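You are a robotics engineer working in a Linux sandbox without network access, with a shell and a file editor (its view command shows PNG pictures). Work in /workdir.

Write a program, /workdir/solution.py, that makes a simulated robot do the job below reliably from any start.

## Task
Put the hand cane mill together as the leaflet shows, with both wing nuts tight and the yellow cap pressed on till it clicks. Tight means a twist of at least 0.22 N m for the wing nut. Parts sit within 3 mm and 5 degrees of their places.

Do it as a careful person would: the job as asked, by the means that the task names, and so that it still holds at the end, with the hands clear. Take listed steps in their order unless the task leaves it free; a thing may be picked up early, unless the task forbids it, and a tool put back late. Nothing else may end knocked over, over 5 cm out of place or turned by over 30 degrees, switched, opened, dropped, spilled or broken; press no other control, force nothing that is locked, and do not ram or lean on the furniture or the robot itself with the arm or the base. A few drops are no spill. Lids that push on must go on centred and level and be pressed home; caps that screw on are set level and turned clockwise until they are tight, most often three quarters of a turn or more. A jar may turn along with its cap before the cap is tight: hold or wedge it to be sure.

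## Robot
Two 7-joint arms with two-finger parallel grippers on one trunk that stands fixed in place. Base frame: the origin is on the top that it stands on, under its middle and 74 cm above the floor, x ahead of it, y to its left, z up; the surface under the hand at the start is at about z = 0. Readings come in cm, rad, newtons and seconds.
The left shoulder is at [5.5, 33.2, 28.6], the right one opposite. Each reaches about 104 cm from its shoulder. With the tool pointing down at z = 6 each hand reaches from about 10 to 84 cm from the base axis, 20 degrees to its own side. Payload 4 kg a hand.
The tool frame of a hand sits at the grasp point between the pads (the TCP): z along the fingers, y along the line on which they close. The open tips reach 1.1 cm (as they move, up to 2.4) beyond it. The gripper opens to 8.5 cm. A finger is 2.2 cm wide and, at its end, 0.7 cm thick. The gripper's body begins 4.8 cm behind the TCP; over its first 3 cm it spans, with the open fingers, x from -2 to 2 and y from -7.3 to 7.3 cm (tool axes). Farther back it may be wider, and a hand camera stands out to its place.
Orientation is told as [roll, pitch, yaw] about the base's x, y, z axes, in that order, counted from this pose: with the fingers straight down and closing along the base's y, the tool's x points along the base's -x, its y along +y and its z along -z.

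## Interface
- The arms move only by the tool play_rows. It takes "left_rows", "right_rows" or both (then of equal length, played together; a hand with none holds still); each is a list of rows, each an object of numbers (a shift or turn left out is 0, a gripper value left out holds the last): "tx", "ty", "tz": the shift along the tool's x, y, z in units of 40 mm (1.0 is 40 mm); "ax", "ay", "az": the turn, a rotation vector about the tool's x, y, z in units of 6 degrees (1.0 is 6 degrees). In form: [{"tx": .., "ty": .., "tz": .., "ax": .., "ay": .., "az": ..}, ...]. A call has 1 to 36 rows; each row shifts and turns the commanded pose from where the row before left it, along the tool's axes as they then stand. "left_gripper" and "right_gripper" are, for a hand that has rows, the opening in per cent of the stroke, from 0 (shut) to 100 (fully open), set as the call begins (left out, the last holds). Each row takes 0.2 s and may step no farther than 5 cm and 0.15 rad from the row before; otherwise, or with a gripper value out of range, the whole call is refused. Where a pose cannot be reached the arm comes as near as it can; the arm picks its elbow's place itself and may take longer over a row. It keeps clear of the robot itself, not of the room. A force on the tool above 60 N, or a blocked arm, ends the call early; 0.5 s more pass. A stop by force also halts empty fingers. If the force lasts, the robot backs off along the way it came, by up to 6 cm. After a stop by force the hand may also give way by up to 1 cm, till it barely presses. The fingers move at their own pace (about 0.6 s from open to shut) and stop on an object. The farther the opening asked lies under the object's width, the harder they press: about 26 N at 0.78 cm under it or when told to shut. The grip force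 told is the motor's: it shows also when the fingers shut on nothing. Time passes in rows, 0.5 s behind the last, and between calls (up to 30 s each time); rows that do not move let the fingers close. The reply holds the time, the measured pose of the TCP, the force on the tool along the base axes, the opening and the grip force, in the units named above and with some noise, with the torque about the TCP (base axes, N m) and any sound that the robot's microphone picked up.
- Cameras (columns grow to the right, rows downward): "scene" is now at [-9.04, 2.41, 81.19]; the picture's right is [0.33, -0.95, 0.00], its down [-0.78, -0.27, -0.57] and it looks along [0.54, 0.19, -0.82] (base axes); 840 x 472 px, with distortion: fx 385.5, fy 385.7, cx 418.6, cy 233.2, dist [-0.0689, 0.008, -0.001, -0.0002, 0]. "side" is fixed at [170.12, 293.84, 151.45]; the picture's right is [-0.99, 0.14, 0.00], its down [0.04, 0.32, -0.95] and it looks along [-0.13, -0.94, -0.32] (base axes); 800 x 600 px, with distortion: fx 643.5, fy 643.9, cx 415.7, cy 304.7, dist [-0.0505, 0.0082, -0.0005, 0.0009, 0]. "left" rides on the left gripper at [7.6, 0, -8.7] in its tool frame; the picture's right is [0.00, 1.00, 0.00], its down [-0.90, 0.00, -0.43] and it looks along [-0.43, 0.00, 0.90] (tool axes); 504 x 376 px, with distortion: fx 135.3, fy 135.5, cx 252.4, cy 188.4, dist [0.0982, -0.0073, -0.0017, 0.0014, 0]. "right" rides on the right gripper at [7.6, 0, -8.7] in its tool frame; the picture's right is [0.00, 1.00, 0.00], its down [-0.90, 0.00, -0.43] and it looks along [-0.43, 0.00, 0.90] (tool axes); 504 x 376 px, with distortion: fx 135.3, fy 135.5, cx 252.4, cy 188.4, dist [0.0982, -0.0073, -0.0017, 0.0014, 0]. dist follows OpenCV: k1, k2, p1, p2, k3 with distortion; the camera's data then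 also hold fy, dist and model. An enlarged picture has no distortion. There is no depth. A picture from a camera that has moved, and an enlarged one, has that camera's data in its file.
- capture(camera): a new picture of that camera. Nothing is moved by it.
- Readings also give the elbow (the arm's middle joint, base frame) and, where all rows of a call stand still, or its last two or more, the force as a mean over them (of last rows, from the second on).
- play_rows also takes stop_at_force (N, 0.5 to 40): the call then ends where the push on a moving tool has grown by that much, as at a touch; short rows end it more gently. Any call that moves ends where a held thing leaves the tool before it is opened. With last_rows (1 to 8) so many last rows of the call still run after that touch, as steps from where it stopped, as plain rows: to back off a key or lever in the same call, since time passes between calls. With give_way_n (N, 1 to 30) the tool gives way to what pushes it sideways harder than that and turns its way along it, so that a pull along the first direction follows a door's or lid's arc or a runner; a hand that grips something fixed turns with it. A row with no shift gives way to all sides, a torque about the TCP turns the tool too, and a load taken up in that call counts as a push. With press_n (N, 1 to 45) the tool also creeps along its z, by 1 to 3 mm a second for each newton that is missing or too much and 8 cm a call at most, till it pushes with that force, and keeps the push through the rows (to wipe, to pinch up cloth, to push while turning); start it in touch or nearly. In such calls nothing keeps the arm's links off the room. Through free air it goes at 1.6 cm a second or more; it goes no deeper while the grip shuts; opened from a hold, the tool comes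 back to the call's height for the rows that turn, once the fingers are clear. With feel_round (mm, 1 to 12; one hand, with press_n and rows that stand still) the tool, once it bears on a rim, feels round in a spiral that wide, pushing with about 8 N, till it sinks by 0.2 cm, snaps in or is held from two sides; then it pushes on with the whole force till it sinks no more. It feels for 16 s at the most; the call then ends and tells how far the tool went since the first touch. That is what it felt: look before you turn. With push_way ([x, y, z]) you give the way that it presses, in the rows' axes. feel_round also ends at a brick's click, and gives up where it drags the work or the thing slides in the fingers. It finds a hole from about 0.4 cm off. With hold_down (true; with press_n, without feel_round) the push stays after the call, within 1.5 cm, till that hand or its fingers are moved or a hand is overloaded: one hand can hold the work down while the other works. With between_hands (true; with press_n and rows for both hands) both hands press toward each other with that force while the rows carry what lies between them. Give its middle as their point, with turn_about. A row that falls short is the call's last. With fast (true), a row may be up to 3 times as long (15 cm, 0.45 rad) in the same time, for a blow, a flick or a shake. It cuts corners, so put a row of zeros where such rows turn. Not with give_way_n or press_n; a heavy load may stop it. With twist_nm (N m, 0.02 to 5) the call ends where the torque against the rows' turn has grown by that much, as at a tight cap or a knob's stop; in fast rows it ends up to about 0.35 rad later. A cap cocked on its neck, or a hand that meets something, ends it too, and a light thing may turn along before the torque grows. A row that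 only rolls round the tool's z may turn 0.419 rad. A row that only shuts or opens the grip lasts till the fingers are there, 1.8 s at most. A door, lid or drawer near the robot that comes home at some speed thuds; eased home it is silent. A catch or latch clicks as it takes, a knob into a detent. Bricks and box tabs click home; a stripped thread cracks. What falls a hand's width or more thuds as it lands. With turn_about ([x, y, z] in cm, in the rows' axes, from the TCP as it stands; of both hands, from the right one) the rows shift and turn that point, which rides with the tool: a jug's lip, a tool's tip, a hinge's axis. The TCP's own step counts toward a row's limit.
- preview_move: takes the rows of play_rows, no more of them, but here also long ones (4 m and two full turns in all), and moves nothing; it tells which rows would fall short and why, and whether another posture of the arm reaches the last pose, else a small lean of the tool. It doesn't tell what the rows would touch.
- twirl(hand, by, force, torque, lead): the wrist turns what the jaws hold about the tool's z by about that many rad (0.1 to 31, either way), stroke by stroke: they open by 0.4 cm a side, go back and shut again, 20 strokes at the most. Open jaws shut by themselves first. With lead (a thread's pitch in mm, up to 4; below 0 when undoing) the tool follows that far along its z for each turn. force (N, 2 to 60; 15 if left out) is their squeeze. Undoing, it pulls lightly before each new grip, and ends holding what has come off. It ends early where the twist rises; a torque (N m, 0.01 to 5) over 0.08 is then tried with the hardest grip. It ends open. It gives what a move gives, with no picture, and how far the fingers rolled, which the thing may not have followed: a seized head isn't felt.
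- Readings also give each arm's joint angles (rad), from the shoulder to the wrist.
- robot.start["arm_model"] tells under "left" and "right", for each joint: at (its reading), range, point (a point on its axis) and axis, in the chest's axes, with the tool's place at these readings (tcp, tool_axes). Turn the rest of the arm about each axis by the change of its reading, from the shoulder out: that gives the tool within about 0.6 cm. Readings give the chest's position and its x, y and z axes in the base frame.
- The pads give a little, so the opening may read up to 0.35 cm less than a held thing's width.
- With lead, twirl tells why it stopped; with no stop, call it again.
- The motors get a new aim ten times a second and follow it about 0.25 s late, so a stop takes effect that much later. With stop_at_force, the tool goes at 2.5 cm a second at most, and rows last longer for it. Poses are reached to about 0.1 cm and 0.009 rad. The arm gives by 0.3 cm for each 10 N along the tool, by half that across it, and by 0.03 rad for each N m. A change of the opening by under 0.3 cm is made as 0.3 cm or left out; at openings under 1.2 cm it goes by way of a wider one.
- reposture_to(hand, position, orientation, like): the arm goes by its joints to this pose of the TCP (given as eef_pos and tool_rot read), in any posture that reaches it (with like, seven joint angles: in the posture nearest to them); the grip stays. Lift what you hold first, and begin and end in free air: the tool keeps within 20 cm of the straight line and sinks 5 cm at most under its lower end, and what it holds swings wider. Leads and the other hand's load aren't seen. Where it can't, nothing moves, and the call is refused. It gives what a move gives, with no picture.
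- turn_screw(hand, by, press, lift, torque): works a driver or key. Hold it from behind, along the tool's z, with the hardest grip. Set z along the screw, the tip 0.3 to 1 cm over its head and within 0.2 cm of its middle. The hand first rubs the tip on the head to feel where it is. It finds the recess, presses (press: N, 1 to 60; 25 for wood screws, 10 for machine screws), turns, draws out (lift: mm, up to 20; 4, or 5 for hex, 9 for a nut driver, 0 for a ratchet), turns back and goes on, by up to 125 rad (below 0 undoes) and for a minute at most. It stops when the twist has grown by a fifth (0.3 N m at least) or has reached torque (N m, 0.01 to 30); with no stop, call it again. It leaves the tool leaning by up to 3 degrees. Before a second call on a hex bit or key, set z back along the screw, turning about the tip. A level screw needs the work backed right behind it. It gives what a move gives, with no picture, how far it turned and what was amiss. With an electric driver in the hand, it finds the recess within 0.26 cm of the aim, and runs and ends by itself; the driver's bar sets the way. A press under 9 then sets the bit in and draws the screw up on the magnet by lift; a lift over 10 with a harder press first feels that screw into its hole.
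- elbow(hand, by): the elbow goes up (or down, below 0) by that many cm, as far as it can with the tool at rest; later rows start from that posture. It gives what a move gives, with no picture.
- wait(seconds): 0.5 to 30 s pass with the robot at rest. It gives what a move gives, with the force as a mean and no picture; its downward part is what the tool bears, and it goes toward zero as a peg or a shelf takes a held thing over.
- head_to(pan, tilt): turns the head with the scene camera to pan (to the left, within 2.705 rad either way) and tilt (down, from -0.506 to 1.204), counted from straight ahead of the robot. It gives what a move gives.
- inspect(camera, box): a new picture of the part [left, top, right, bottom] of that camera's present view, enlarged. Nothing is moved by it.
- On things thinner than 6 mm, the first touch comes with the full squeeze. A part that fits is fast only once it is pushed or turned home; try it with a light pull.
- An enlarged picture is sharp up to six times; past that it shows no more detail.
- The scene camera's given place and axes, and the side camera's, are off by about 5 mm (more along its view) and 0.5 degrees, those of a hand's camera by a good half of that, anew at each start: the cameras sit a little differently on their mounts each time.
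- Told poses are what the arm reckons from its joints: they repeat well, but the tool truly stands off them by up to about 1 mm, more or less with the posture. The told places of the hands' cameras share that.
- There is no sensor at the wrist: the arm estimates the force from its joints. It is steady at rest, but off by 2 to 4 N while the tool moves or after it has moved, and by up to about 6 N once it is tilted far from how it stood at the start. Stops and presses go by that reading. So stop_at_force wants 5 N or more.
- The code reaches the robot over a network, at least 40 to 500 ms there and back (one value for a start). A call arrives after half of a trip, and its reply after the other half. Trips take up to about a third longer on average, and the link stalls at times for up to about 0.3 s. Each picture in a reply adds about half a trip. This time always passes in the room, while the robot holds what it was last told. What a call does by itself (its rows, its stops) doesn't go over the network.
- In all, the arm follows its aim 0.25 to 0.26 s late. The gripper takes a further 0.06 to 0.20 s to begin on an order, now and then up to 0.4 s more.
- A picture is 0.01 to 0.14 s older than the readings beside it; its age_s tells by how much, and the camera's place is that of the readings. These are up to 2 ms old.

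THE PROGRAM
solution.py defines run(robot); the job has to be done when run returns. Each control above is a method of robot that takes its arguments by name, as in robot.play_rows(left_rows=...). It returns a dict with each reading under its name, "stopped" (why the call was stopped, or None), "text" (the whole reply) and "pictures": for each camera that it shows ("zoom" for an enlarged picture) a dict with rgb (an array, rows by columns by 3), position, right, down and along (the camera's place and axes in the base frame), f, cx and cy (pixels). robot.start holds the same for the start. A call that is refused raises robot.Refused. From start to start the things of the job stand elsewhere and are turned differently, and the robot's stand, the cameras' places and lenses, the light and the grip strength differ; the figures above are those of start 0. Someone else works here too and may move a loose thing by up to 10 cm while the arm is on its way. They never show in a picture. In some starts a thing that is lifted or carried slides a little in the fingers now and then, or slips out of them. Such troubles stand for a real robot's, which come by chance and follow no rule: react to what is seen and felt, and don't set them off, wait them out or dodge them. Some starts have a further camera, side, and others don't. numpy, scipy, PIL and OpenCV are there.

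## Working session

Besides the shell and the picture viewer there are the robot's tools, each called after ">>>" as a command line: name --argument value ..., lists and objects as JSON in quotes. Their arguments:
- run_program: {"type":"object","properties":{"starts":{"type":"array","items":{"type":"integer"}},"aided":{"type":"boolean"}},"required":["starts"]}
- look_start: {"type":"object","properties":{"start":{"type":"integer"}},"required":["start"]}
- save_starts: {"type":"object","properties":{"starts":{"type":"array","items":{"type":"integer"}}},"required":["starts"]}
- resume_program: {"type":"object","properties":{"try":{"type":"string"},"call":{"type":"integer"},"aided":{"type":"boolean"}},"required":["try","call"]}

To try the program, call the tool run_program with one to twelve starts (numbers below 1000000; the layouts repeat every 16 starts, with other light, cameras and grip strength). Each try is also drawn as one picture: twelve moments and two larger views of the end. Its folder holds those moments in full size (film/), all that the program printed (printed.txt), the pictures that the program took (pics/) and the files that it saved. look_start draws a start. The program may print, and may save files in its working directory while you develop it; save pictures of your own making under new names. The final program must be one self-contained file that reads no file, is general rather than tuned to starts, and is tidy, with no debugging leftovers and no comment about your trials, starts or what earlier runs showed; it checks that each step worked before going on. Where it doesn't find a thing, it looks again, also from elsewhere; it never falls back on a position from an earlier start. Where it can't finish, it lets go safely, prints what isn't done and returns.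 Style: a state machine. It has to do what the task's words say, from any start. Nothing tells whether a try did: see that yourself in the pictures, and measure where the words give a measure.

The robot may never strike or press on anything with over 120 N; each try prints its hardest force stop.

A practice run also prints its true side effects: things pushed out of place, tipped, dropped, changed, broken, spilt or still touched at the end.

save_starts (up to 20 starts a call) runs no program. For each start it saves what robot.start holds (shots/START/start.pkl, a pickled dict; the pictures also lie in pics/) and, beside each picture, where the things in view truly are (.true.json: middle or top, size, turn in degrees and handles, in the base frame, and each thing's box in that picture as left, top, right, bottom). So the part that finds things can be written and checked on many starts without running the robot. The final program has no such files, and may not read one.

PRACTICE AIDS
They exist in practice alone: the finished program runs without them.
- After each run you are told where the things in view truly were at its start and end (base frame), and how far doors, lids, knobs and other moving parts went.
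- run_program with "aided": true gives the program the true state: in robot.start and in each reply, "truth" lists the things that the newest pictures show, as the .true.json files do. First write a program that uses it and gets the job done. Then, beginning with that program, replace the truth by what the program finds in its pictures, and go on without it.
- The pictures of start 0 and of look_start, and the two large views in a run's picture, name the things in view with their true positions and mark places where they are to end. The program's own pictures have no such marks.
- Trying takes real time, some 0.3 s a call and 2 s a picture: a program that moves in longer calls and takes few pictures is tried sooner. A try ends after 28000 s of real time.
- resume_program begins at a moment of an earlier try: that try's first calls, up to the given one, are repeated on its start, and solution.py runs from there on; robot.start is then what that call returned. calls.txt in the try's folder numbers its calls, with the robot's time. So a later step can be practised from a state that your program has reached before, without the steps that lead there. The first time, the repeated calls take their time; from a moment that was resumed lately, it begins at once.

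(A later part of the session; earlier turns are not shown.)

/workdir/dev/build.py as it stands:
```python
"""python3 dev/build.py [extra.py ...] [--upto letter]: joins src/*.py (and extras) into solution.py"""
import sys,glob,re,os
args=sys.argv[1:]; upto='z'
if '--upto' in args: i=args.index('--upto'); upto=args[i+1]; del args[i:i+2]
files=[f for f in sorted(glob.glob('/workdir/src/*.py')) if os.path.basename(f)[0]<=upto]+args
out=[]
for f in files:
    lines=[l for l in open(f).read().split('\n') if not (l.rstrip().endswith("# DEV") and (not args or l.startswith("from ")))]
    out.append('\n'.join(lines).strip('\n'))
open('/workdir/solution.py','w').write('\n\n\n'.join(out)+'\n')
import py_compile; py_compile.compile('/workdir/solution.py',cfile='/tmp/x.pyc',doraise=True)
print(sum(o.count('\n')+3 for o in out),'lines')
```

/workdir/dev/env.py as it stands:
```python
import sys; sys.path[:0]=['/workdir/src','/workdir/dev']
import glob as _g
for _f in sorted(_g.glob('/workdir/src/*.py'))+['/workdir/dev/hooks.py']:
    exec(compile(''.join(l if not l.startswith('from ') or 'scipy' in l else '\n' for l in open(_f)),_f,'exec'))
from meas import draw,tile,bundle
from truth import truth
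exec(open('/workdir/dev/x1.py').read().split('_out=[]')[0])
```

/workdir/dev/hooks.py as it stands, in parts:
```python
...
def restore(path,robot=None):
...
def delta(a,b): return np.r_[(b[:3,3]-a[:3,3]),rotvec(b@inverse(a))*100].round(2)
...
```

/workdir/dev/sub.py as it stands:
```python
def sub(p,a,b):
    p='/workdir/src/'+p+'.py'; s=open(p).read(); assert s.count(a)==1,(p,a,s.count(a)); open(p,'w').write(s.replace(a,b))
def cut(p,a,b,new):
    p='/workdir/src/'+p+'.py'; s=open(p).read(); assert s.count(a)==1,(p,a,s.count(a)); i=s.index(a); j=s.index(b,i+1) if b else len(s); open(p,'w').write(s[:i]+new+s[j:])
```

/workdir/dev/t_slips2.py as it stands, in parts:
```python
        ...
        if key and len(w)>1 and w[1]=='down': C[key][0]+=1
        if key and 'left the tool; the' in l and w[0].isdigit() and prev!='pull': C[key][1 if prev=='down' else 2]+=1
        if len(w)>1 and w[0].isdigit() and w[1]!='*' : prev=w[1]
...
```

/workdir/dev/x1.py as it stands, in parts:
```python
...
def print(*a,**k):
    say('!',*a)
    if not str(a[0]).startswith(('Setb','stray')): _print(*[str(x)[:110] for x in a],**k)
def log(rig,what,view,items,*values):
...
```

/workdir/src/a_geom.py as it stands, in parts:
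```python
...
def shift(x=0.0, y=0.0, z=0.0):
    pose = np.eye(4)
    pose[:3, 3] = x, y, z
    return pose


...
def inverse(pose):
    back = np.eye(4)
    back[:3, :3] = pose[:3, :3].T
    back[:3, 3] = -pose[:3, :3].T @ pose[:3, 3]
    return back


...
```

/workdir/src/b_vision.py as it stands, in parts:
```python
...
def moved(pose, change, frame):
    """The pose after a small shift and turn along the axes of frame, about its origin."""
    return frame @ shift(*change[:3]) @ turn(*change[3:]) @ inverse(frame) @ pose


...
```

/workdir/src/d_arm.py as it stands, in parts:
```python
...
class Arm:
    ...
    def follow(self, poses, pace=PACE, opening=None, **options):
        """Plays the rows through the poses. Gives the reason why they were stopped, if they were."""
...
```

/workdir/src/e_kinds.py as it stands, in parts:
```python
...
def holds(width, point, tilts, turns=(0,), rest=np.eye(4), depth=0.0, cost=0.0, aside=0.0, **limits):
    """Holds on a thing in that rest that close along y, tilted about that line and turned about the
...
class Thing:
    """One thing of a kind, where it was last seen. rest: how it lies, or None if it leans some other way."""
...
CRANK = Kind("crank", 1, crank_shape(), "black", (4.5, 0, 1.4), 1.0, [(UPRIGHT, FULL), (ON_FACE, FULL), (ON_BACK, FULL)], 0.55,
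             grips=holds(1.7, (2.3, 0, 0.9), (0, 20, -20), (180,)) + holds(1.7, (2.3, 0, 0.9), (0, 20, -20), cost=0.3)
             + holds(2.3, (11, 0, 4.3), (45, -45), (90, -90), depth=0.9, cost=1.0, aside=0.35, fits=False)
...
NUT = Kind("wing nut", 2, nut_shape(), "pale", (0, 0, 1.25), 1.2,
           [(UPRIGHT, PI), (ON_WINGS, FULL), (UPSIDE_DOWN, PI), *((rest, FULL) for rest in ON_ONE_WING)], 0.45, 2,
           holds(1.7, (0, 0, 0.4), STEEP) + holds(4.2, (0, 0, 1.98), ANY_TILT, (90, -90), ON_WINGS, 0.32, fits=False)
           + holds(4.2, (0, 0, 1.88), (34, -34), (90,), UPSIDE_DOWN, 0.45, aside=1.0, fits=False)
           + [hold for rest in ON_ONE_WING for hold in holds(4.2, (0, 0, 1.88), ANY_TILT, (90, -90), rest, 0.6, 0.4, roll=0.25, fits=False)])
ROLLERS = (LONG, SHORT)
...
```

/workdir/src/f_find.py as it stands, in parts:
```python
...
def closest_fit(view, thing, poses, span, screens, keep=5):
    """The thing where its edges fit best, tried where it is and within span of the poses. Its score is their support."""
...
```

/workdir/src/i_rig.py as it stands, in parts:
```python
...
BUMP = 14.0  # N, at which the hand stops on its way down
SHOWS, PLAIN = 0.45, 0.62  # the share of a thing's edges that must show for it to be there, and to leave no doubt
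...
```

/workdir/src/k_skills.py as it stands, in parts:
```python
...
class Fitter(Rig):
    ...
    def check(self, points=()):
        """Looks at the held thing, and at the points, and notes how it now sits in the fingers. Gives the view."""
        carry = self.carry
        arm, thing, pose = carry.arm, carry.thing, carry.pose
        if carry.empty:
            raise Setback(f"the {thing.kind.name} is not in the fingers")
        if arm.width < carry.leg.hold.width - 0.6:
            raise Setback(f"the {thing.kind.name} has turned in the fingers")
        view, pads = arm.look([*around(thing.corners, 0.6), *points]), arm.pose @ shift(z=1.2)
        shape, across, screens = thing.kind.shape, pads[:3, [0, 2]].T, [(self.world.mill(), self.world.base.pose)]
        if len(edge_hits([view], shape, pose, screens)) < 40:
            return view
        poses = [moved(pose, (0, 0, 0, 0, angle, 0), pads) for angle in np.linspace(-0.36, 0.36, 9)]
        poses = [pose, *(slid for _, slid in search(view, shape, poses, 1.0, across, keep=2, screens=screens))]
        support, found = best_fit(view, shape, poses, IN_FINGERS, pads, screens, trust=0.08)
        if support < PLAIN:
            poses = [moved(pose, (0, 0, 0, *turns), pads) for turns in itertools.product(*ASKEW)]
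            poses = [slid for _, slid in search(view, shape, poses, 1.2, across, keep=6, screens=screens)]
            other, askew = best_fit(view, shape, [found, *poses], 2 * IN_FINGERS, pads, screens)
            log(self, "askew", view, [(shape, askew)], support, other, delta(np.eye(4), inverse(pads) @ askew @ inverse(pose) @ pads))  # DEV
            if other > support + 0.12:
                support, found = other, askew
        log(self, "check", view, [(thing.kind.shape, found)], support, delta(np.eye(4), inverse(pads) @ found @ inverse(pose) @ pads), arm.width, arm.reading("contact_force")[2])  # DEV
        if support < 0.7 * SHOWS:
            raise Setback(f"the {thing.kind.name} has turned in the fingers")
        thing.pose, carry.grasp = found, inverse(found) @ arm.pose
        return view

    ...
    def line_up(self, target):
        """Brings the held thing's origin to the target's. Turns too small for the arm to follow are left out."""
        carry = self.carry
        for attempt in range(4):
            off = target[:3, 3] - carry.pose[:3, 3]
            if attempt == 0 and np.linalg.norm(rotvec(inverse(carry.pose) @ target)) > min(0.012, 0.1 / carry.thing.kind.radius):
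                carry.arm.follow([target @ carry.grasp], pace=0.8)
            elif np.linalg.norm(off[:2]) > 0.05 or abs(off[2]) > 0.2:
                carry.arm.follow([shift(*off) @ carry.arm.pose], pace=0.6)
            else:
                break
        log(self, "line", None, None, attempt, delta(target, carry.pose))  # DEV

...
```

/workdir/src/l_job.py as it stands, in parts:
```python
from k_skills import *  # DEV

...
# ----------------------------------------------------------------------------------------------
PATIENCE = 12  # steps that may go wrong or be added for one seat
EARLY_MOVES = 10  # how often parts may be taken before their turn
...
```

```bash
cd /workdir && cat dev/x1.py | cut -c1-220; cat > /tmp/t.py <<'E'
exec(open('/workdir/dev/t_plan.py').read().split("if __name__")[0])
d=restore('runs/053_start61/411_sight.pkl')
print(type(d), [type(x) for x in d] if isinstance(d,(list,tuple)) else d.keys())
E
python3 /tmp/t.py; grep -n "def log" -A22 dev/hooks.py dev/x1.py src/*.py | cut -c1-220 | head -40
```

```text
NOISE=0.0
def fmt(x):
    if isinstance(x,np.ndarray): return '['+' '.join(f'{v:.2f}'.replace('0.','.',1) if abs(v)<1 else f'{v:.1f}' for v in x)+']'
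    return f'{x:.2f}' if isinstance(x,float) else str(x)
_out=[]
def say(*a):
    with open('log.txt','a') as f: f.write(' '.join(map(str,a))+'\n')
_print=print
def print(*a,**k):
    say('!',*a)
    if not str(a[0]).startswith(('Setb','stray')): _print(*[str(x)[:110] for x in a],**k)
def log(rig,what,view,items,*values):
    say(rig.link.n,what,*map(fmt,values))
    if view is None: return
    im=cv2.resize(view.rgb,None,fx=1.5,fy=1.5,interpolation=cv2.INTER_CUBIC).copy()
    for shape,pose in items:
        _,px,_=view.trace(shape,pose,5.0,[o for o in items if o[0] is not shape])
        for u,v in (px+0.5)*1.5-0.5: cv2.circle(im,(int(round(u)),int(round(v))),1,(255,0,255),-1)
    cv2.imwrite(f'{rig.link.n:03d}_{what}.jpg',im[...,::-1])
    snapshot((view,items),f'{rig.link.n:03d}_{what}.pkl')
def save_job(job):
    s,job.setback=job.setback,None
    snapshot(job,f'job{job.rig.link.n:03d}.pkl',job.rig.link.robot); job.setback=s
def resume(path,robot):
    job=restore('/workdir/runs/'+path,robot); job.rig.link.readings.update(robot.start); return job
def guarded(f,robot):
    import traceback
    try: f(robot)
    except Exception as e: say(traceback.format_exc()); _print('CRASH',repr(e)[:200])
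_run=run
def run(robot): guarded(_run,robot)
Link.n=0
<class 'tuple'> [<class '__main__.View'>, <class 'list'>]
dev/x1.py:12:def log(rig,what,view,items,*values):
dev/x1.py-13-    say(rig.link.n,what,*map(fmt,values))
dev/x1.py-14-    if view is None: return
dev/x1.py-15-    im=cv2.resize(view.rgb,None,fx=1.5,fy=1.5,interpolation=cv2.INTER_CUBIC).copy()
dev/x1.py-16-    for shape,pose in items:
dev/x1.py-17-        _,px,_=view.trace(shape,pose,5.0,[o for o in items if o[0] is not shape])
dev/x1.py-18-        for u,v in (px+0.5)*1.5-0.5: cv2.circle(im,(int(round(u)),int(round(v))),1,(255,0,255),-1)
dev/x1.py-19-    cv2.imwrite(f'{rig.link.n:03d}_{what}.jpg',im[...,::-1])
dev/x1.py-20-    snapshot((view,items),f'{rig.link.n:03d}_{what}.pkl')
dev/x1.py-21-def save_job(job):
dev/x1.py-22-    s,job.setback=job.setback,None
dev/x1.py-23-    snapshot(job,f'job{job.rig.link.n:03d}.pkl',job.rig.link.robot); job.setback=s
dev/x1.py-24-def resume(path,robot):
dev/x1.py-25-    job=restore('/workdir/runs/'+path,robot); job.rig.link.readings.update(robot.start); return job
dev/x1.py-26-def guarded(f,robot):
dev/x1.py-27-    import traceback
dev/x1.py-28-    try: f(robot)
dev/x1.py-29-    except Exception as e: say(traceback.format_exc()); _print('CRASH',repr(e)[:200])
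dev/x1.py-30-_run=run
dev/x1.py-31-def run(robot): guarded(_run,robot)
dev/x1.py-32-Link.n=0
```

```bash
cd /workdir && cat > /tmp/t.py <<'E'
exec(open('/workdir/dev/t_plan.py').read().split("if __name__")[0])
import glob,re
for f in sorted(glob.glob('runs/05[023]_start*/log.txt')):
    L=open(f).read().splitlines()
    for i,l in enumerate(L):
        m=re.match(r"\d+ CHOOSE \d+ wing nut \S+ \('wing nut', '\[.*?\]', '(\w+)', (\w+), (\d+), ([134]), (\w+)\)",l)
        if not m: continue
        nxt=[]
        for k in L[i+1:]:
            if 'CHOOSE' in k: break
            nxt.append(k)
        s=[k for k in nxt if k.split()[1]=='sight']
        if not s: continue
        view,items=restore(f.replace('log.txt','%03d_sight.pkl'%int(s[0].split()[0])))
        pose=items[0][1]; rest=int(m[4])
        base=pose@inverse(NUT.rests[rest][0])
        out=[]
        for r in (1,3,4):
            p=base@NUT.rests[r][0]; t=Thing(NUT,p,r)
            mid=shift(*t.middle)
            poses=[moved(p,(0,0,0,0,0,a),mid) for a in np.radians((0,-12,12,-24,24))]
            out.append(closest_fit(view,t,poses,0.8,[]).score)
        fr=closest_fit(view,Thing(NUT,pose,None),[pose],0.4,[])
        ev=' '.join(('SLIP' if 'left the tool' in k else k[:45]) for k in nxt if k.startswith('! Setb') and 'stopped' not in k or 'left the tool' in k and k[0]!='!')
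        print(f[5:16],s[0].split()[0],'rest',rest,'tilt',m[3],m[2][0],np.round(out,2),'free %.2f'%fr.score,delta(pose,fr.pose)[3:].round(0),ev[:60])
E
timeout 550 python3 /tmp/t.py
```

```text
050_start40 391 rest 1 tilt 47 F [0.77 0.33 0.3 ] free 0.77 [-1. -1.  1.] 
050_start40 490 rest 1 tilt 0 F [0.8  0.44 0.45] free 0.84 [-1. -4. -2.] 
050_start40 507 rest 1 tilt 47 F [0.77 0.28 0.31] free 0.76 [-1.  0. -0.] 
050_start41 276 rest 1 tilt 47 F [0.79 0.31 0.31] free 0.79 [ 0.  0. -0.] SLIP
050_start41 292 rest 1 tilt 47 F [0.8  0.34 0.33] free 0.81 [-1.  0. -0.] 
050_start41 391 rest 1 tilt 0 F [0.81 0.44 0.46] free 0.82 [-6. -0.  3.] 
050_start41 410 rest 1 tilt 47 F [0.75 0.31 0.32] free 0.76 [-1.  1.  1.] 
050_start42 276 rest 1 tilt 20 F [0.79 0.52 0.52] free 0.81 [-1.  0.  1.] 
050_start42 292 rest 1 tilt 47 F [0.79 0.32 0.32] free 0.79 [-0. -0.  0.] 
050_start42 395 rest 1 tilt 20 F [0.8  0.44 0.43] free 0.83 [-4.  2.  3.] 
050_start42 411 rest 1 tilt 47 F [0.78 0.31 0.3 ] free 0.77 [ 0.  0. -0.] 
050_start44 331 rest 1 tilt 0 F [0.73 0.33 0.31] free 0.80 [ 1. -2.  0.] 
050_start44 350 rest 1 tilt 47 F [0.75 0.27 0.29] free 0.76 [-0.  1.  1.] 
050_start44 449 rest 1 tilt 40 F [0.8  0.62 0.57] free 0.83 [-1. -1. -0.] 
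050_start44 469 rest 1 tilt 47 F [0.77 0.28 0.29] free 0.78 [-0.  0.  0.] 
050_start45 341 rest 1 tilt 47 F [0.82 0.33 0.32] free 0.83 [-1. -0. -1.] 
050_start45 441 rest 1 tilt 33 F [0.73 0.3  0.29] free 0.72 [-1.  0.  2.] SLIP ! Setback: the wing nut is not in the fingers
050_start45 457 rest 3 tilt 20 F [0.34 0.8  0.44] free 0.80 [-0. -0.  0.] SLIP
050_start45 471 rest 1 tilt 47 F [0.79 0.34 0.31] free 0.79 [ 0.  0. -1.] 
050_start46 299 rest 1 tilt 47 F [0.82 0.3  0.33] free 0.81 [-0. -1. -0.] 
050_start46 401 rest 3 tilt 20 F [0.78 0.3  0.32] free 0.30 [-3.  3. -2.] ! Setback: the wing nut lies another way
050_start46 404 rest 1 tilt 20 F [0.79 0.3  0.3 ] free 0.81 [ 0. -1.  0.] 
050_start46 423 rest 1 tilt 47 F [0.79 0.32 0.29] free 0.80 [-0. -0.  0.] 
050_start47 284 rest 1 tilt 20 F [0.81 0.48 0.52] free 0.84 [-0. -1.  0.] 
050_start47 301 rest 1 tilt 47 F [0.83 0.29 0.27] free 0.83 [-0.  1. -0.] 
050_start47 398 rest 1 tilt 20 F [0.85 0.42 0.39] free 0.88 [-3. -1.  2.] 
050_start47 415 rest 1 tilt 47 F [0.82 0.3  0.29] free 0.83 [-0.  1. -0.] 
052_start48 424 rest 1 tilt 0 F [0.78 0.46 0.49] free 0.83 [-0. -2.  0.] 
052_start48 439 rest 1 tilt 47 F [0.82 0.31 0.3 ] free 0.84 [-0. -0.  1.] 
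052_start48 537 rest 1 tilt 0 F [0.79 0.49 0.45] free 0.78 [-2. -1.  1.] 
052_start48 553 rest 1 tilt 47 F [0.82 0.32 0.3 ] free 0.83 [-0. -0.  1.] 
052_start49 350 rest 1 tilt 0 F [0.77 0.49 0.45] free 0.78 [-4.  2.  2.] 
052_start49 367 rest 1 tilt 47 F [0.73 0.28 0.28] free 0.74 [ 0.  0. -3.] 
052_start49 465 rest 1 tilt 40 F [0.7  0.25 0.23] free 0.81 [-1. -1.  3.] ! Setback: the wing nut lies another way
052_start49 484 rest 1 tilt 47 F [0.8  0.27 0.31] free 0.81 [-0. -0. -1.] 
052_start50 263 rest 1 tilt 47 F [0.79 0.35 0.32] free 0.82 [-1. -1.  1.] 
052_start50 360 rest 1 tilt 0 F [0.79 0.5  0.43] free 0.79 [ 2.  1. -1.] 
052_start50 376 rest 1 tilt 47 F [0.8  0.33 0.31] free 0.81 [-0. -0. -2.] 
052_start51 317 rest 1 tilt 47 F [0.78 0.29 0.29] free 0.78 [ 0. -0. -0.] 
052_start51 416 rest 1 tilt 20 F [0.78 0.3  0.3 ] free 0.80 [ 1. -0.  0.] SLIP ! Setback: the wing nut does not lift freely ! Setback:
052_start51 474 rest 3 tilt 0 F [0.36 0.77 0.51] free 0.81 [ 1. -2.  0.] 
052_start51 490 rest 3 tilt 55 F [0.5  0.75 0.57] free 0.80 [ 3.  1. -1.] 
052_start52 328 rest 1 tilt 47 F [0.73 0.25 0.29] free 0.74 [-1.  0. -0.] 
052_start52 428 rest 3 tilt 0 F [0.38 0.79 0.5 ] free 0.83 [-1. -2.  0.] 
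052_start52 443 rest 3 tilt 40 F [0.28 0.75 0.38] free 0.77 [-1. -0.  1.] ! Setback: the wing nut has turned in the fin ! Setback: the
052_start52 455 rest 3 tilt 40 F [0.27 0.79 0.4 ] free 0.79 [-0.  1.  1.] 
052_start53 357 rest 1 tilt 47 F [0.77 0.31 0.28] free 0.77 [-0. -0.  1.] 
052_start53 454 rest 1 tilt 20 F [0.77 0.37 0.38] free 0.78 [-2. -1.  0.] 
052_start53 471 rest 1 tilt 47 F [0.77 0.28 0.3 ] free 0.79 [-1.  0.  1.] 
052_start54 282 rest 1 tilt 47 F [0.78 0.29 0.3 ] free 0.78 [-0. -0. -1.] 
052_start54 378 rest 1 tilt 47 F [0.82 0.34 0.3 ] free 0.82 [-0. -0.  1.] 
052_start55 286 rest 1 tilt 47 F [0.79 0.3  0.33] free 0.79 [-0.  0.  0.] 
052_start55 388 rest 1 tilt 47 F [0.78 0.34 0.29] free 0.78 [-0. -1.  1.] 
053_start56 319 rest 1 tilt 47 F [0.77 0.3  0.26] free 0.76 [-0. -0.  1.] 
053_start56 418 rest 1 tilt 0 F [0.78 0.46 0.47] free 0.79 [ 0. -2. -0.] 
053_start56 435 rest 1 tilt 47 F [0.8 0.3 0.3] free 0.79 [0. 0. 0.] 
053_start57 294 rest 1 tilt 47 F [0.75 0.3  0.32] free 0.77 [ 0.  0. -0.] 
053_start57 390 rest 1 tilt 0 F [0.8  0.47 0.48] free 0.84 [-6. -1.  4.] 
053_start57 408 rest 1 tilt 47 F [0.78 0.28 0.3 ] free 0.79 [-1.  1.  1.] 
053_start58 264 rest 1 tilt 20 F [0.77 0.45 0.5 ] free 0.79 [-1. -0.  0.] SLIP
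053_start58 278 rest 4 tilt 20 F [0.31 0.42 0.77] free 0.78 [ 1. -1.  0.] 
053_start58 295 rest 4 tilt 55 F [0.44 0.56 0.76] free 0.81 [4. 4. 2.] SLIP
053_start58 312 rest 1 tilt 0 F [0.84 0.49 0.52] free 0.84 [-3.  1.  2.] 
053_start58 329 rest 1 tilt 47 F [0.74 0.29 0.3 ] free 0.76 [-0. -0.  0.] 
053_start58 426 rest 1 tilt 20 F [0.77 0.41 0.4 ] free 0.77 [-0. -0.  0.] 
053_start58 441 rest 1 tilt 47 F [0.75 0.31 0.31] free 0.76 [-1. -1.  1.] 
053_start59 377 rest 1 tilt 47 F [0.83 0.33 0.3 ] free 0.82 [-0. -0.  0.] 
053_start59 477 rest 1 tilt 20 F [0.77 0.34 0.33] free 0.81 [ 1. -1.  0.] 
053_start59 492 rest 1 tilt 47 F [0.81 0.32 0.3 ] free 0.82 [ 0.  0. -0.] 
053_start60 341 rest 1 tilt 0 F [0.73 0.34 0.31] free 0.78 [ 1. -2.  0.] 
053_start60 358 rest 1 tilt 47 F [0.77 0.29 0.31] free 0.77 [-1.  1.  1.] SLIP ! Setback: the wing nut is not where it was
053_start60 392 rest 1 tilt 0 F [0.73 0.33 0.36] free 0.79 [-0. -2. -0.] 
053_start60 410 rest 1 tilt 47 F [0.81 0.31 0.31] free 0.81 [-0. -0.  1.] SLIP
053_start60 508 rest 1 tilt 40 F [0.73 0.54 0.52] free 0.79 [-2. -2.  0.] 
053_start60 526 rest 1 tilt 47 F [0.79 0.28 0.31] free 0.79 [-1.  1.  1.] 
053_start61 315 rest 1 tilt 47 F [0.8  0.32 0.34] free 0.80 [-0. -0. -1.] 
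053_start61 411 rest 1 tilt 33 F [0.71 0.27 0.27] free 0.71 [-1.  1. -0.] SLIP ! Setback: the wing nut is not in the fingers
053_start61 427 rest 1 tilt 20 F [0.73 0.33 0.31] free 0.74 [ 1. -1. -1.] ! Setback: the wing nut has turned in the fin SLIP
053_start61 440 rest 1 tilt 20 F [0.78 0.29 0.29] free 0.83 [-0. -1. -0.] 
053_start61 458 rest 1 tilt 47 F [0.8  0.29 0.28] free 0.81 [-1.  0.  0.] SLIP
053_start61 476 rest 1 tilt 0 F [0.78 0.48 0.47] free 0.79 [-3. -4. -3.] 
053_start61 492 rest 1 tilt 47 F [0.81 0.27 0.28] free 0.82 [-1.  0.  0.] 
053_start61 521 rest 1 tilt 20 T [0.76 0.23 0.25] free 0.84 [-1.  1.  1.] ! Setback: the wing nut is not where it was
053_start61 537 rest 4 tilt 20 F [0.33 0.41 0.79] free 0.79 [ 0. -1.  0.] ! Setback: the wing nut has turned in the fin ! Setback: the
053_start62 270 rest 1 tilt 47 F [0.81 0.31 0.31] free 0.81 [ 0. -0.  0.] 
053_start62 368 rest 1 tilt 20 F [0.79 0.28 0.29] free 0.82 [ 0. -1.  0.] 
053_start62 387 rest 1 tilt 47 F [0.81 0.31 0.31] free 0.81 [-1.  1.  2.] 
053_start63 313 rest 1 tilt 20 F [0.76 0.5  0.51] free 0.77 [-1.  1.  0.] 
053_start63 329 rest 1 tilt 47 F [0.78 0.31 0.31] free 0.78 [-0. -0.  0.] 
053_start63 427 rest 1 tilt 20 F [0.78 0.41 0.39] free 0.78 [-0. -1.  0.] 
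053_start63 443 rest 1 tilt 47 F [0.77 0.29 0.29] free 0.77 [-0.  0. -0.] 
```

```bash
cd /workdir && cat > /tmp/e.py <<'E'
exec(open('/workdir/dev/sub.py').read())
sub('e_kinds',"holds(1.7, (2.3, 0, 0.9), (0, 20, -20), (180,))","holds(1.7, (2.3, 0, 0.9), (0, 20), (180,))")
sub('e_kinds',"UPSIDE_DOWN, 0.45, aside=1.0, fits=False)","UPSIDE_DOWN, 0.45, 2.0, 1.0, fits=False)")
sub('e_kinds',"rest, 0.6, 0.4, roll=0.25","rest, 0.6, 1.2, roll=0.25")
sub('k_skills',"if other > support + 0.12:","if other > max(support + 0.12, PLAIN):")
sub('k_skills',"""                carry.arm.follow([target @ carry.grasp], pace=0.8)
            elif np.linalg.norm(off[:2]) > 0.05 or abs(off[2]) > 0.2:
                carry.arm.follow([shift(*off) @ carry.arm.pose], pace=0.6)
            else:
                break
""","""                tool = target @ carry.grasp
            elif np.linalg.norm(off[:2]) > 0.05 or abs(off[2]) > 0.2:
                tool = shift(*off) @ carry.arm.pose
            else:
                break
            if carry.arm.follow([tool], pace=0.7, stop_at_force=BUMP):
                break
""")
sub('l_job',"PATIENCE = 12 ","PATIENCE = 32 ")
E
python3 /tmp/e.py; cat src/d_arm.py
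```

```text
from c_shapes import *  # DEV


# ----------------------------------------------------------------------------------------------
# The arms
# ----------------------------------------------------------------------------------------------
DOWN = np.diag([-1.0, 1.0, -1.0, 1.0])  # the tool's pose when its angles read zero
HALF_TURN = np.diag([-1.0, -1.0, 1.0, 1.0])
UPPER_ARM, FOREARM, WRIST_TO_TCP = 42.08, 31.43, 30.95
STROKE = 8.5
MAST_BERTH = 12.0  # how far the links keep from the axis of the mast that bears the head
SHOULDER_BERTH = 11.5  # how far the hand's bulges keep from the axis of the other arm's shoulder
LINK_BERTH, ELBOW_SWING = 6.5, 12.0  # the upper arm's girth, and how far the arm may put its elbow aside
BULGES = np.array([(7.6, 0, -10.5, 1), (0, 3.5, -7, 1), (0, -3.5, -7, 1), (0, 0, -25, 1)]).T  # in the tool frame
PACE, TURN_PACE = 4.8, 0.145  # the longest row
MOUNT = shift(7.62, 0, -8.65) @ turn(y=-0.4445) @ turn(z=PI / 2)  # a hand's camera in its tool frame
# Postures are (azimuth, shoulder, elbow, forearm roll, wrist, hand roll), with the elbow up.
LOWEST = np.array([-2.7, -0.9, 0.35, -2.5, 0.3, -2.85])
HIGHEST = np.array([2.7, 1.75, 2.52, 2.5, 2.0, 2.85])


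def lens_pixels(lens, pose, points):
    """Where points show in the whole picture of a camera with this lens data and pose."""
    local = apply(inverse(pose), points)
    flat = np.clip(local[:, :2] / np.maximum(local[:, 2:], 1e-3), -2, 2)
    square = (flat ** 2).sum(1, keepdims=True)
    bend = lens.get("dist", (0, 0))
    return flat * (1 + bend[0] * square + bend[1] * square ** 2) * lens["f"] + (lens["cx"], lens["cy"])


def box_around(lens, pose, points):
    """The part of a camera's picture that holds the points, shaped like the whole picture."""
    size = np.array(lens["rgb"].shape[1::-1], float)
    pixels = lens_pixels(lens, pose, points)
    low, high = pixels.min(0), pixels.max(0)
    half = size / 2 * np.clip(((high - low) / size).max(), 1 / 6, 0.99)
    middle = np.clip((low + high) / 2, half, size - 1 - half)
    return [int(round(value)) for value in (*(middle - half), *(middle + half))]


class Link:
    """The robot, with its newest readings and the sounds that it has heard."""

    def __init__(self, robot):
        self.robot = robot
        self.readings = dict(robot.start)
        self.sounds = []

    def call(self, control, **arguments):
        reply = getattr(self.robot, control)(**arguments)
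        self.readings.update(reply)
        self.sounds += [line for line in reply["text"].splitlines() if line.startswith("heard")]
        return reply


class Arm:
    """One arm with its gripper and its camera."""

    def __init__(self, link, side):
        self.link, self.side = link, side
        self.sign = 1 if side == "left" else -1
        start = link.robot.start
        joints = np.array(start["arm_model"][side]["point"])
        self.shoulder = start["chest position"] + np.array([*joints[0, :2], joints[1, 2]]) @ np.array(start["chest axes"])
        self.lens = start["pictures"][side]
        self.mount, self.mount_support = MOUNT, 0.0
        self.parked = False
        self.fence = None  # the ends of a high edge that the upper arm has to keep off

    def reading(self, name):
        return np.array(self.link.readings[f"{self.side}_{name}"], float)

    @property
    def pose(self):
        pose = shift(*self.reading("eef_pos"))
        pose[:3, :3] = Rotation.from_euler("xyz", self.reading("tool_rot")).as_matrix()
        return pose @ DOWN

    @property
    def width(self):
        return float(self.reading("grip_width"))

    def postures(self, poses):
        """The postures for a stack of tool poses, and by how much they stay within their limits."""
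        wrist = poses[..., :3, 3] - WRIST_TO_TCP * poses[..., :3, 2] - self.shoulder
        azimuth, out = np.arctan2(wrist[..., 1], wrist[..., 0]), np.hypot(wrist[..., 0], wrist[..., 1])
        fold = ((wrist ** 2).sum(-1) - UPPER_ARM ** 2 - FOREARM ** 2) / (2 * UPPER_ARM * FOREARM)
        elbow = np.arccos(np.clip(fold, -1, 1))
        lean = np.arctan2(out, wrist[..., 2]) - np.arctan2(FOREARM * np.sin(elbow), UPPER_ARM + FOREARM * np.cos(elbow))
        c, s, dip_c, dip_s = np.cos(azimuth), np.sin(azimuth), np.cos(lean + elbow), np.sin(lean + elbow)
        forearm = np.stack([np.stack([c * dip_c, s * dip_c, -dip_s], -1), np.stack([-s, c, 0 * c], -1),
                            np.stack([c * dip_s, s * dip_s, dip_c], -1)], -2)
        hand = forearm @ (poses @ HALF_TURN)[..., :3, :3]
        postures = np.stack([azimuth, lean, elbow, np.arctan2(hand[..., 1, 2], hand[..., 0, 2]),
                             np.arccos(np.clip(hand[..., 2, 2], -1, 1)), np.arctan2(hand[..., 2, 1], -hand[..., 2, 0])], -1)
        nearest = np.clip(-self.shoulder[0] * c - self.shoulder[1] * s, 0, out)
        off_mast = np.hypot(self.shoulder[0] + nearest * c, self.shoulder[1] + nearest * s) - MAST_BERTH
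        bulges = poses[..., :2, :] @ BULGES - (self.shoulder[:2] * (1, -1))[:, None]
        off_shoulder = np.linalg.norm(bulges, axis=-2).min(-1) - SHOULDER_BERTH
        within = np.minimum(postures - LOWEST, HIGHEST - postures).min(-1)
        return postures, np.minimum.reduce([within, off_mast / 20, off_shoulder / 8, self.off_fence(azimuth, lean) / 8])

    def off_fence(self, azimuth, lean):
        """The room between the upper arm and the fence, if the elbow swings out as far as it may."""
        if self.fence is None:
            return np.full_like(lean, np.inf)
        start, along = self.fence[0] - self.shoulder, self.fence[1] - self.fence[0]
        shares = np.array([0.25, 0.5, 0.8])
        elbow = UPPER_ARM * np.stack([np.sin(lean) * np.cos(azimuth), np.sin(lean) * np.sin(azimuth), np.cos(lean)], -1)
        points = elbow[..., None, :] * shares[:, None] - start
        apart = points - np.clip(points @ along / (along @ along), 0, 1)[..., None] * along
        return (np.linalg.norm(apart, axis=-1) - ELBOW_SWING * shares).min(-1) - LINK_BERTH

    def pose_in(self, posture):
        azimuth, lean, elbow, forearm_roll, wrist, hand_roll = posture
        pose = shift(*self.shoulder) @ turn(z=azimuth) @ turn(y=lean) @ shift(z=UPPER_ARM) @ turn(y=elbow) @ shift(z=FOREARM)
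        return pose @ turn(z=forearm_roll) @ turn(y=wrist) @ turn(z=hand_roll) @ shift(z=WRIST_TO_TCP) @ HALF_TURN

    def over(self, azimuth, out, z):
        """The pose that points down at that place about the shoulder, with the camera on the far side."""
        return shift(*self.shoulder[:2], z) @ turn(z=azimuth) @ shift(x=out) @ turn(z=PI) @ DOWN

    def raised(self, pose, level):
        """The pose lifted straight up to that level, or as far as the arm reaches."""
        poses = np.array([shift(z=rise) @ pose for rise in np.linspace(0, max(0.0, level - pose[2, 3]), 13)])
        margins = self.postures(poses)[1]
        return poses[max(0, np.argmin([*(margins > min(0.08, margins[0] - 0.03)), False]) - 1)]

    def swing(self, start, goal, hump):
        """Poses a row apart on the joints' own way from start to goal, with the arm leant back by hump on the way."""
        first, last = self.postures(np.array([start, goal]))[0]
        roll = self.sign * self.reading("joint angles")[6]
        first[5] = roll + wrap(first[5] - roll)
        lean_back = hump * np.array([0, -1, 0, 0, 1, 0])
        count = 4
        while True:
            poses = [self.pose_in(first + (last - first) * t + lean_back * math.sin(PI * t)) for t in np.linspace(0, 1, count + 1)]
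            steps = [inverse(one) @ other for one, other in zip(poses, poses[1:])]
            longest = max(max(np.linalg.norm(step[:3, 3]) / PACE, np.linalg.norm(rotvec(step)) / TURN_PACE) for step in steps)
            if longest < 1:
                return [start, *poses[1:-1], goal]
            count = math.ceil(count * longest + 0.3)

    def rows_through(self, poses, pace):
        """The rows that lead from the present pose through the poses, none longer than pace."""
        rows, here = [], self.pose
        for pose in poses:
            way, twist = pose[:3, 3] - here[:3, 3], rotvec(inverse(here) @ pose)
            count = max(1, math.ceil(max(np.linalg.norm(way) / pace, np.linalg.norm(twist) / min(TURN_PACE, pace / 12))))
            for _ in range(count):
                step = here[:3, :3].T @ way / count
                values = [*step / 4.0, *np.degrees(twist / count) / 6.0]
                rows.append({name: round(float(value), 6) for name, value in zip(("tx", "ty", "tz", "ax", "ay", "az"), values)})
                here = here @ shift(*step) @ turn(*twist / count)
        return rows

    def follow(self, poses, pace=PACE, opening=None, **options):
        """Plays the rows through the poses. Gives the reason why they were stopped, if they were."""
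        rows = self.rows_through(poses, pace)
        if opening is not None:
            options[f"{self.side}_gripper"] = float(np.clip(opening / STROKE * 100, 0, 100))
        stopped = None
        while rows and not stopped:
            stopped = self.link.call("play_rows", **{f"{self.side}_rows": rows[:36]}, **options)["stopped"]
            rows = rows[36:]
        return stopped

    def grip(self, opening):
        self.follow([self.pose], opening=opening)

    def press(self, poses, **options):
        """Follows the poses with options that make the tool push straight down."""
        return self.follow(poses, push_way=(-self.pose[2, :3]).round(4).tolist(), **options)

    def circle(self, angles, point, sink=0.0, **options):
        """Turns the hand about the vertical through the point to each of the angles in turn, sinking on the way."""
        start, way = self.pose, [0.0]
        for angle in angles:
            way += list(np.linspace(way[-1], angle, math.ceil(abs(angle - way[-1]) / (0.98 * TURN_PACE)) + 1)[1:])
        poses = [moved(start, (0, 0, -depth, 0, 0, angle), shift(*point)) for angle, depth in zip(way, np.linspace(0, sink, len(way)))]
        return (self.press if "press_n" in options else self.follow)(poses[1:], **options)

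    def lift_elbow(self):
        """Brings the elbow back up, where it has sunk to one side on the way."""
        lean = self.postures(self.pose)[0][1]
        sunk = self.shoulder[2] + UPPER_ARM * math.cos(lean) - self.reading("elbow")[2]
        if sunk > 4.0:
            self.link.call("elbow", hand=self.side, by=round(float(sunk), 1))
            say(self.link.n, "elbow", round(sunk, 1), self.reading("elbow"), self.reading("joint angles"))  # DEV

    @property
    def twisted(self):
        return abs(self.reading("joint angles")[2]) > 1.5

    def upright_toward(self, goal):
        """A pose on the goal's side in which the upper arm stands upright, so that it can turn about itself."""
        return self.over(np.clip(self.postures(goal)[0][0], -0.7, 0.7), FOREARM, 44)

    def untwist(self):
        """Brings the joints into the posture that the ways are planned for, if they find a way there."""
        azimuth, lean, elbow, forearm_roll, wrist, hand_roll = self.postures(self.pose)[0].tolist()
        like = [-self.sign * azimuth, lean, 0.0, elbow, self.sign * forearm_roll, wrist, self.sign * hand_roll]
        with contextlib.suppress(self.link.robot.Refused):
            self.link.call("reposture_to", hand=self.side, position=self.reading("eef_pos").tolist(),
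                           orientation=self.reading("tool_rot").tolist(), like=like)

    def strays_from(self, pose):
        off = inverse(pose) @ self.pose
        return np.linalg.norm(off[:3, 3]) > 1.0 or np.linalg.norm(rotvec(off)) > 0.05

    def look(self, points=None):
        """A picture from the hand's camera: the whole of it, or an enlarged part that holds the points."""
        if points is None:
            data = self.link.call("capture", camera=self.side)["pictures"][self.side]
        else:
            data = self.link.call("inspect", camera=self.side, box=box_around(self.lens, self.pose @ MOUNT, points))["pictures"]["zoom"]
        return View(data, self.pose @ self.mount, [(finger_shape(round(self.width, 1)), self.pose), (palm_shape(), self.pose)])

    def calibrate(self):
        """Finds how the camera truly sits from where the half-open fingers show."""
        fingers = finger_shape(round(self.width, 2))
        view = self.look(apply(self.pose, [(x, y * (self.width / 2 + 1.8), z) for x, z in ((-1.6, 3), (1.6, -2)) for y in (-1, 1)]))
        view.screens, view.pose = [], MOUNT
        depths = [shift(*MOUNT[:3, 2] * depth) for depth in np.linspace(-1.0, 1.0, 9)]
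        fits = [fit([view], fingers, pose, np.array([0.3] * 3 + [0.004] * 3), (10, 6, 4, 3))
                for _, pose in search(view, fingers, depths, 0.8, MOUNT[:3, :2].T, keep=3)]
        support, pose = max(((edge_support([view], fingers, pose), pose) for pose in fits), key=lambda result: result[0])
        if support > max(0.5, self.mount_support):
            self.mount, self.mount_support = inverse(pose) @ MOUNT, support
```

```bash
cd /workdir && cat src/i_rig.py src/j_seats.py
```

```text
from h_plan import *  # DEV


# ----------------------------------------------------------------------------------------------
# Moving about, and looking over the table
# ----------------------------------------------------------------------------------------------
LOOKING_HEIGHT, LOOKING_WIDTH = 38.0, 4.0
BUMP = 14.0  # N, at which the hand stops on its way down
SHOWS, PLAIN = 0.45, 0.62  # the share of a thing's edges that must show for it to be there, and to leave no doubt
WORK_AREA = Shape().box((-68, 68), (-34, 36), (0, 12), False)  # about the base
TILES = [(x, y, 0) for x in (46, 23, 0, -23, -46) for y in (-11, 13)]  # in the base's frame


class Setback(Exception):
    """A step did not go as it should."""


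class Rig:
    """Both arms in their world. Only one works at a time, the other waits out of its way."""

    def __init__(self, robot):
        self.link = Link(robot)
        self.arms = [Arm(self.link, "left"), Arm(self.link, "right")]
        self.world = World(self.arms)

    def travel(self, arm, goal, opening=None, load=None):
        for other in self.arms:
            if other is not arm and not other.parked:
                self.park(other)
        arm.parked = False
        self.go(arm, goal, opening, load)

    def park(self, arm):
        self.go(arm, arm.over(1.0 if arm.sign > 0 else -0.8, 30, 46), LOOKING_WIDTH)
        arm.parked = True

    def go(self, arm, goal, opening, load=None):
        """Brings the hand to the goal. An arm that has twisted itself is put right when its hand is empty, or if it strays."""
        for again in (False, True):
            if again or arm.twisted and not load:
                log(self, "twisted", None, None, arm.side, arm.reading("joint angles"), arm.pose[:3, 3])  # DEV
                self.cross(arm, arm.upright_toward(goal), opening, load)
                arm.untwist()
                log(self, "untwisted", None, None, arm.reading("joint angles"), arm.pose[:3, 3])  # DEV
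            if self.cross(arm, goal, opening, load) and (again or load or not arm.twisted):
                arm.lift_elbow()
                if stopped := arm.follow([goal] * 3, stop_at_force=BUMP):
                    raise Setback(f"the {arm.side} arm was {stopped}")
                if not arm.strays_from(goal):
                    return
            print("strayed", (inverse(goal) @ arm.pose)[:3, 3], rotvec(inverse(goal) @ arm.pose), arm.reading("joint angles"), arm.postures(goal)[0])  # DEV
        raise Setback(f"the {arm.side} arm did not get there")

    def cross(self, arm, goal, opening, load):
        """Brings the hand up and across to above the goal. Tells whether it got there."""
        widths = [round(width, 1) for width in sorted([arm.width, arm.width if opening is None else opening])]
        way = self.world.route(arm, goal, widths, load)
        if way is None:
            raise Setback(f"the {arm.side} arm has no clear way")
        if stopped := arm.follow(way, opening=opening):
            raise Setback(f"the {arm.side} arm was {stopped}")
        return not arm.strays_from(way[-1])

    def viewpoint(self, point, slant, taken=()):
        """The arm and pose from which the point shows at that angle from the vertical, apart from the taken eyes."""
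        relief, options = self.world.relief(), []
        for arm in self.arms:
            poses = np.array([arm.over(azimuth, out, LOOKING_HEIGHT) for azimuth in np.arange(-1.7, 1.75, 0.1) for out in range(24, 62, 3)])
            eyes = (poses @ MOUNT)[:, :3, 3]
            sights = unit(point - eyes)
            ahead = np.einsum("nij,ni->nj", poses[:, :3, :3], sights)
            costs = 10 * np.abs(np.arccos(-sights[:, 2]) - slant) + 0.2 * reach_costs(arm, poses, 0) + 0.3 * arm.parked
            costs += 10 * (np.abs(ahead[:, 0]) > 0.33) + 0.005 * np.linalg.norm(poses[:, :3, 3] - arm.pose[:3, 3], axis=1)
            costs += 3 * relief.crowding(poses, LOOKING_WIDTH) + sum(3.0 * (np.linalg.norm(eyes - eye, axis=1) < 14) for eye in taken)
            options += [(cost, arm, pose) for cost, pose in zip(costs, poses) if np.isfinite(cost)]
        options.sort(key=lambda option: option[0])
        bodies = [*self.world.robot, *(thing.body for thing in self.world.things if np.linalg.norm((thing.middle - point)[:2]) > 2)]
        for _, arm, pose in options[:60]:
            if not any(shape.hides(*apply(inverse(place), [apply(pose, MOUNT[:3, 3])]), apply(inverse(place), [point]))[0] for shape, place in bodies):
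                return arm, pose
        return options[0][1:]

    def look_from(self, arm, pose, points):
        self.travel(arm, pose, LOOKING_WIDTH)
        if arm.mount_support < 0.75:
            arm.calibrate()
        return arm.look(points)

    def find_base(self):
        """Looks for the mill's base with the head, in several ways if need be."""
        for pan in (None, 0.0, 0.7, -0.7):
            if pan is not None:
                self.link.call("head_to", pan=pan, tilt=1.0)
            data = self.link.call("capture", camera="scene")["pictures"]["scene"]
            view = View(data, camera_pose(data))
            red, green, blue = np.moveaxis(view.smooth + 4, 2, 0)
            fill = cv2.GaussianBlur(((green > 1.25 * red) & (green > 1.05 * blue)).astype(np.float32), (0, 0), 18)
            place = shift(*view.on_level(np.unravel_index(fill.argmax(), fill.shape)[::-1], 2.5)[:2])
            poses = [fit([view], BASE.shape, pose, FLAT * 1.5, (5, 3, 2))
                     for _, pose in search(view, BASE.shape, [place @ pose for pose in BASE.turns(0, PI / 36)], 9, keep=6)]
            support, pose = max(((edge_support([view], BASE.shape, pose), pose) for pose in poses), key=lambda result: result[0])
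            log(self, "base", None, None, support)  # DEV
            if support > 0.3:
                self.world.base = Thing(BASE, pose)
                return view
        raise Setback("the mill's base is not to be seen")

    def find_leaflet(self, wide, views):
        """The leaflet stands behind the base on the spout's side and faces the work."""
        base = self.world.base.pose
        poses = [base @ shift(38, 25) @ turn(z=PI / 2 + angle) for angle in np.radians(np.arange(-40, 41, 3))]
        poses = [fit(wide + views, LEAFLET.shape, pose, FLAT * 1.5, (10, 6, 3))
                 for view in wide for _, pose in search(view, LEAFLET.shape, poses, 18, keep=4)]
        self.world.leaflet = Thing(LEAFLET, max(poses, key=lambda pose: edge_support(wide + views, LEAFLET.shape, pose)))
        for arm in self.arms:
            arm.fence = apply(self.world.leaflet.pose, LEAFLET_TOP)

    def scan(self, points):
        """Pictures of the table round the points from above, in an order that spares ways."""
        stops = [(*self.viewpoint(point, 0.0), point) for point in points]
        stops.sort(key=lambda stop: (stop[0].parked, -stop[0].sign, -stop[0].sign * stop[0].postures(stop[1])[0][0]))
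        return [self.look_from(arm, pose, point + ring(19, 0, 8)) for arm, pose, point in stops]

    def survey(self):
        """Finds the base, the leaflet, the rack and as many of the parts as show from above."""
        world = self.world
        for arm in self.arms:
            self.park(arm)
        wide = [self.find_base()]
        tiles = apply(world.base.pose, TILES)
        views = self.scan(tiles[:4])
        wide.append(min(self.arms, key=lambda arm: arm.parked).look())
        views += self.scan(tiles[4:])
        world.base.pose = fit(views, *world.base.body, FLAT * 1.5, (14, 8, 4, 3))
        self.find_leaflet(wide, views)
        self.recognise(views, world.missing())
        log(self, "survey", None, None, len(views), len(world.loose), [kind.name for kind in world.missing()], [round(a.mount_support, 2) for a in self.arms])  # DEV

    def seek(self, points, slants):
        """Looks for the missing parts round each of the points, from each of the angles to the vertical."""
        for slant, point in itertools.product(slants, points):
            if not self.world.missing():
                break
            point = point * (1, 1, 0)
            self.recognise([self.look_from(*self.viewpoint(point, slant), point + ring(17, 0, 8))], self.world.missing())
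            log(self, "seek", None, None, slant, point, [kind.name for kind in self.world.missing()])  # DEV

    def looks_at(self, things, point):
        """Pictures of the things from several sides, each taken when it is asked for."""
        eyes = []
        for slant in (0.45, 0.6, 0.2):
            view = self.look_from(*self.viewpoint(point, slant, eyes), around(np.vstack([thing.corners for thing in things]), 2.5))
            eyes.append(view.eye)
            yield view

    def review(self, things, point):
        """Forgets those of the things round the point that no longer show where they were. Tells whether there were any."""
        unseen, absent = list(things), []
        for view in self.looks_at(things, point) if things else ():
            for thing in list(unseen):
                screens = self.world.bodies(thing)
                hits = edge_hits([view], thing.kind.shape, closest_fit(view, thing, [thing.pose], 0.5, screens, 1).pose, screens)
                log(self, "review", view, [thing.body], thing.kind.name, len(hits), float(hits.mean()) if len(hits) else 0)  # DEV
                if len(hits) > 20:
                    unseen.remove(thing) if hits.mean() > SHOWS else absent.append(thing)
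            if not unseen:
                break
        gone = [thing for thing in unseen if thing in absent]
        for thing in gone:
            self.world.forget(thing)
        return bool(gone)

    def recognise(self, views, wanted):
        """Notes the wanted things that the views show, after a second look at the doubtful ones from the side."""
        world = self.world
        known = world.things
        screens = [*world.robot, world.leaflet.body, *(thing.body for thing in world.seated.values())]
        kinds, pool = list(dict.fromkeys(wanted)), []
        for view in views:
            view.screens += screens
            prepare(view, (WORK_AREA, world.base.pose))
        for view in views:
            pool += candidates(view, views, kinds, known + pool)
        for thing in choose(views, pool, wanted, known):
            others = rivals(thing, pool)
            if thing.score < SURE or any(differ(thing, other) for other in others):
                size = max(5.0, thing.kind.radius + 2)
                view = self.look_from(*self.viewpoint(thing.middle, 0.6), around(thing.middle, size))
                view.screens += screens
                views.append(prepare(view, (WORK_AREA, world.base.pose)))
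                near = [refit(views, other) for other in pool if overlap(thing, other)]
                apart = [other for other in pool if other not in near]
                pool += candidates(view, views, [kind for kind in kinds if kind.colour == thing.kind.colour], known + apart)
        for thing in choose(views, pool, wanted, known):
            if thing.kind is RACK:
                world.rack = thing
            else:
                world.loose.append(thing)
            if thing.kind in ROLLERS:
                thing.longness = longness(showing(views, thing), thing)
        world.sort_rollers()
        snapshot((world.things, views, pool), f"{self.link.n:03d}_views.pkl")  # DEV
from i_rig import *  # DEV


# ----------------------------------------------------------------------------------------------
# The parts' places on the mill, in the leaflet's order
# ----------------------------------------------------------------------------------------------
class Seat:
    """A part's place in the base's frame. gates: the heights over it at which the part meets a hole or a pin.
    sweep: the angles through which the hand turns it there. upright: how much it matters that the tool
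    stands upright. yaws: the ways in which the part may be turned. key: the height at which it meets a
    hexagon. landing: the height at which it comes to rest before it is screwed or pressed home.
    berth: how far beside the place it is brought down, to keep off its neighbours."""

    def __init__(self, kind, place, gates, sweep=(0.0,), upright=1.5, yaws=(0.0,), key=0.0, landing=0.0, berth=(0, 0, 0)):
        self.kind, self.at, self.gates = kind, shift(*place), gates
        self.sweep, self.upright, self.yaws, self.key = sweep, upright, yaws, key
        self.landing, self.berth = landing, berth
        self.rise = gates[0] + 3.0

    def poses(self, world):
        return [world.base.pose @ self.at @ turn(z=yaw) for yaw in self.yaws]


BORES = (0.0, -PITCH, PITCH)
ROLLER_FOOT, PLATE_TOP = BOSS_TOP + FLANGE - STUB, POST_TOP + PLATE_THICKNESS
GEAR_FOOT = PLATE_TOP + FLANGE
SHORT_TOP, LONG_TOP, SPIGOT_TOP = ROLLER_FOOT + SHORT_HEX, ROLLER_FOOT + LONG_HEX, ROLLER_FOOT + 18.8
CRANK_FOOT, CAP_BORE = GEAR_FOOT + GEAR_HEIGHT, 1.05
WIGGLE = (-0.55, 0.0, 0.55)
MESHING = np.radians((6, 18, 30, 42, 54))  # the turns at which a tooth meets a gap of the middle gear
SEATS = [
    *(Seat(BUSH, (x, 0, BOSS_TOP - NECK), (NECK,)) for x in BORES),
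    Seat(GUIDE, (*POCKET, POCKET_FLOOR), (BOSS_TOP - POCKET_FLOOR,)),
    *(Seat(SHORT if x else LONG, (x, 0, ROLLER_FOOT), (STUB,), berth=(0.16 * x, 1.5, 0)) for x in BORES),
    Seat(PLATE, (0, 0, POST_TOP), (SPIGOT_TOP - POST_TOP, STUD_TOP - POST_TOP)),
    *(Seat(BUSH, (x, 0, PLATE_TOP - NECK), ((SHORT_TOP if x else SPIGOT_TOP) - PLATE_TOP + NECK, NECK)) for x in BORES),
    *(Seat(NUT, (x, 0, PLATE_TOP), (STUD_TOP - PLATE_TOP,), np.linspace(0, -4, 9), 1000, np.arange(6) * PI / 6, landing=0.7)
      for x in (-POST, POST)),
    Seat(GEAR, (0, 0, GEAR_FOOT), (SPIGOT_TOP - GEAR_FOOT,), WIGGLE, key=LONG_TOP - GEAR_FOOT),
    *(Seat(GEAR, (x, 0, GEAR_FOOT), (SHORT_TOP - GEAR_FOOT,), WIGGLE, yaws=MESHING, key=SHORT_TOP - GEAR_FOOT) for x in BORES[1:]),
    Seat(CRANK, (0, 0, CRANK_FOOT), (SPIGOT_TOP - CRANK_FOOT,), WIGGLE, key=LONG_TOP - CRANK_FOOT),
    Seat(CAP, (0, 0, SPIGOT_TOP - CAP_BORE), (CAP_BORE,), upright=1000, landing=0.2),
]
IN_RACK = Seat(SHORT, (0, 0, RACK_TOP - STUB), (STUB,))  # where a roller that lay is stood up
```

```bash
cd /workdir && python3 dev/build.py dev/hooks.py dev/x1.py && timeout 550 python3 dev/t_plan.py 13 15 2>&1 | tail -4
```

```text
2185 lines
13 3s *plat l8.8D(0>0r0); shor l6.0(35>55r0); plat l3.2(20>20); bush r4.0(20>20); wing l12.8(40>40r1); wing l8.3(47>66r0); wing l14.1(40>40r1); wing l8.4(47>66r0)
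15 3s plat r2.9(20>20); bush r7.1(0>0r0); wing l12.3(20>20r1); wing l8.2(47>66r0); wing l13.1(20>20r1); wing l8.6(47>66r0); gear l3.2(40>40)
```

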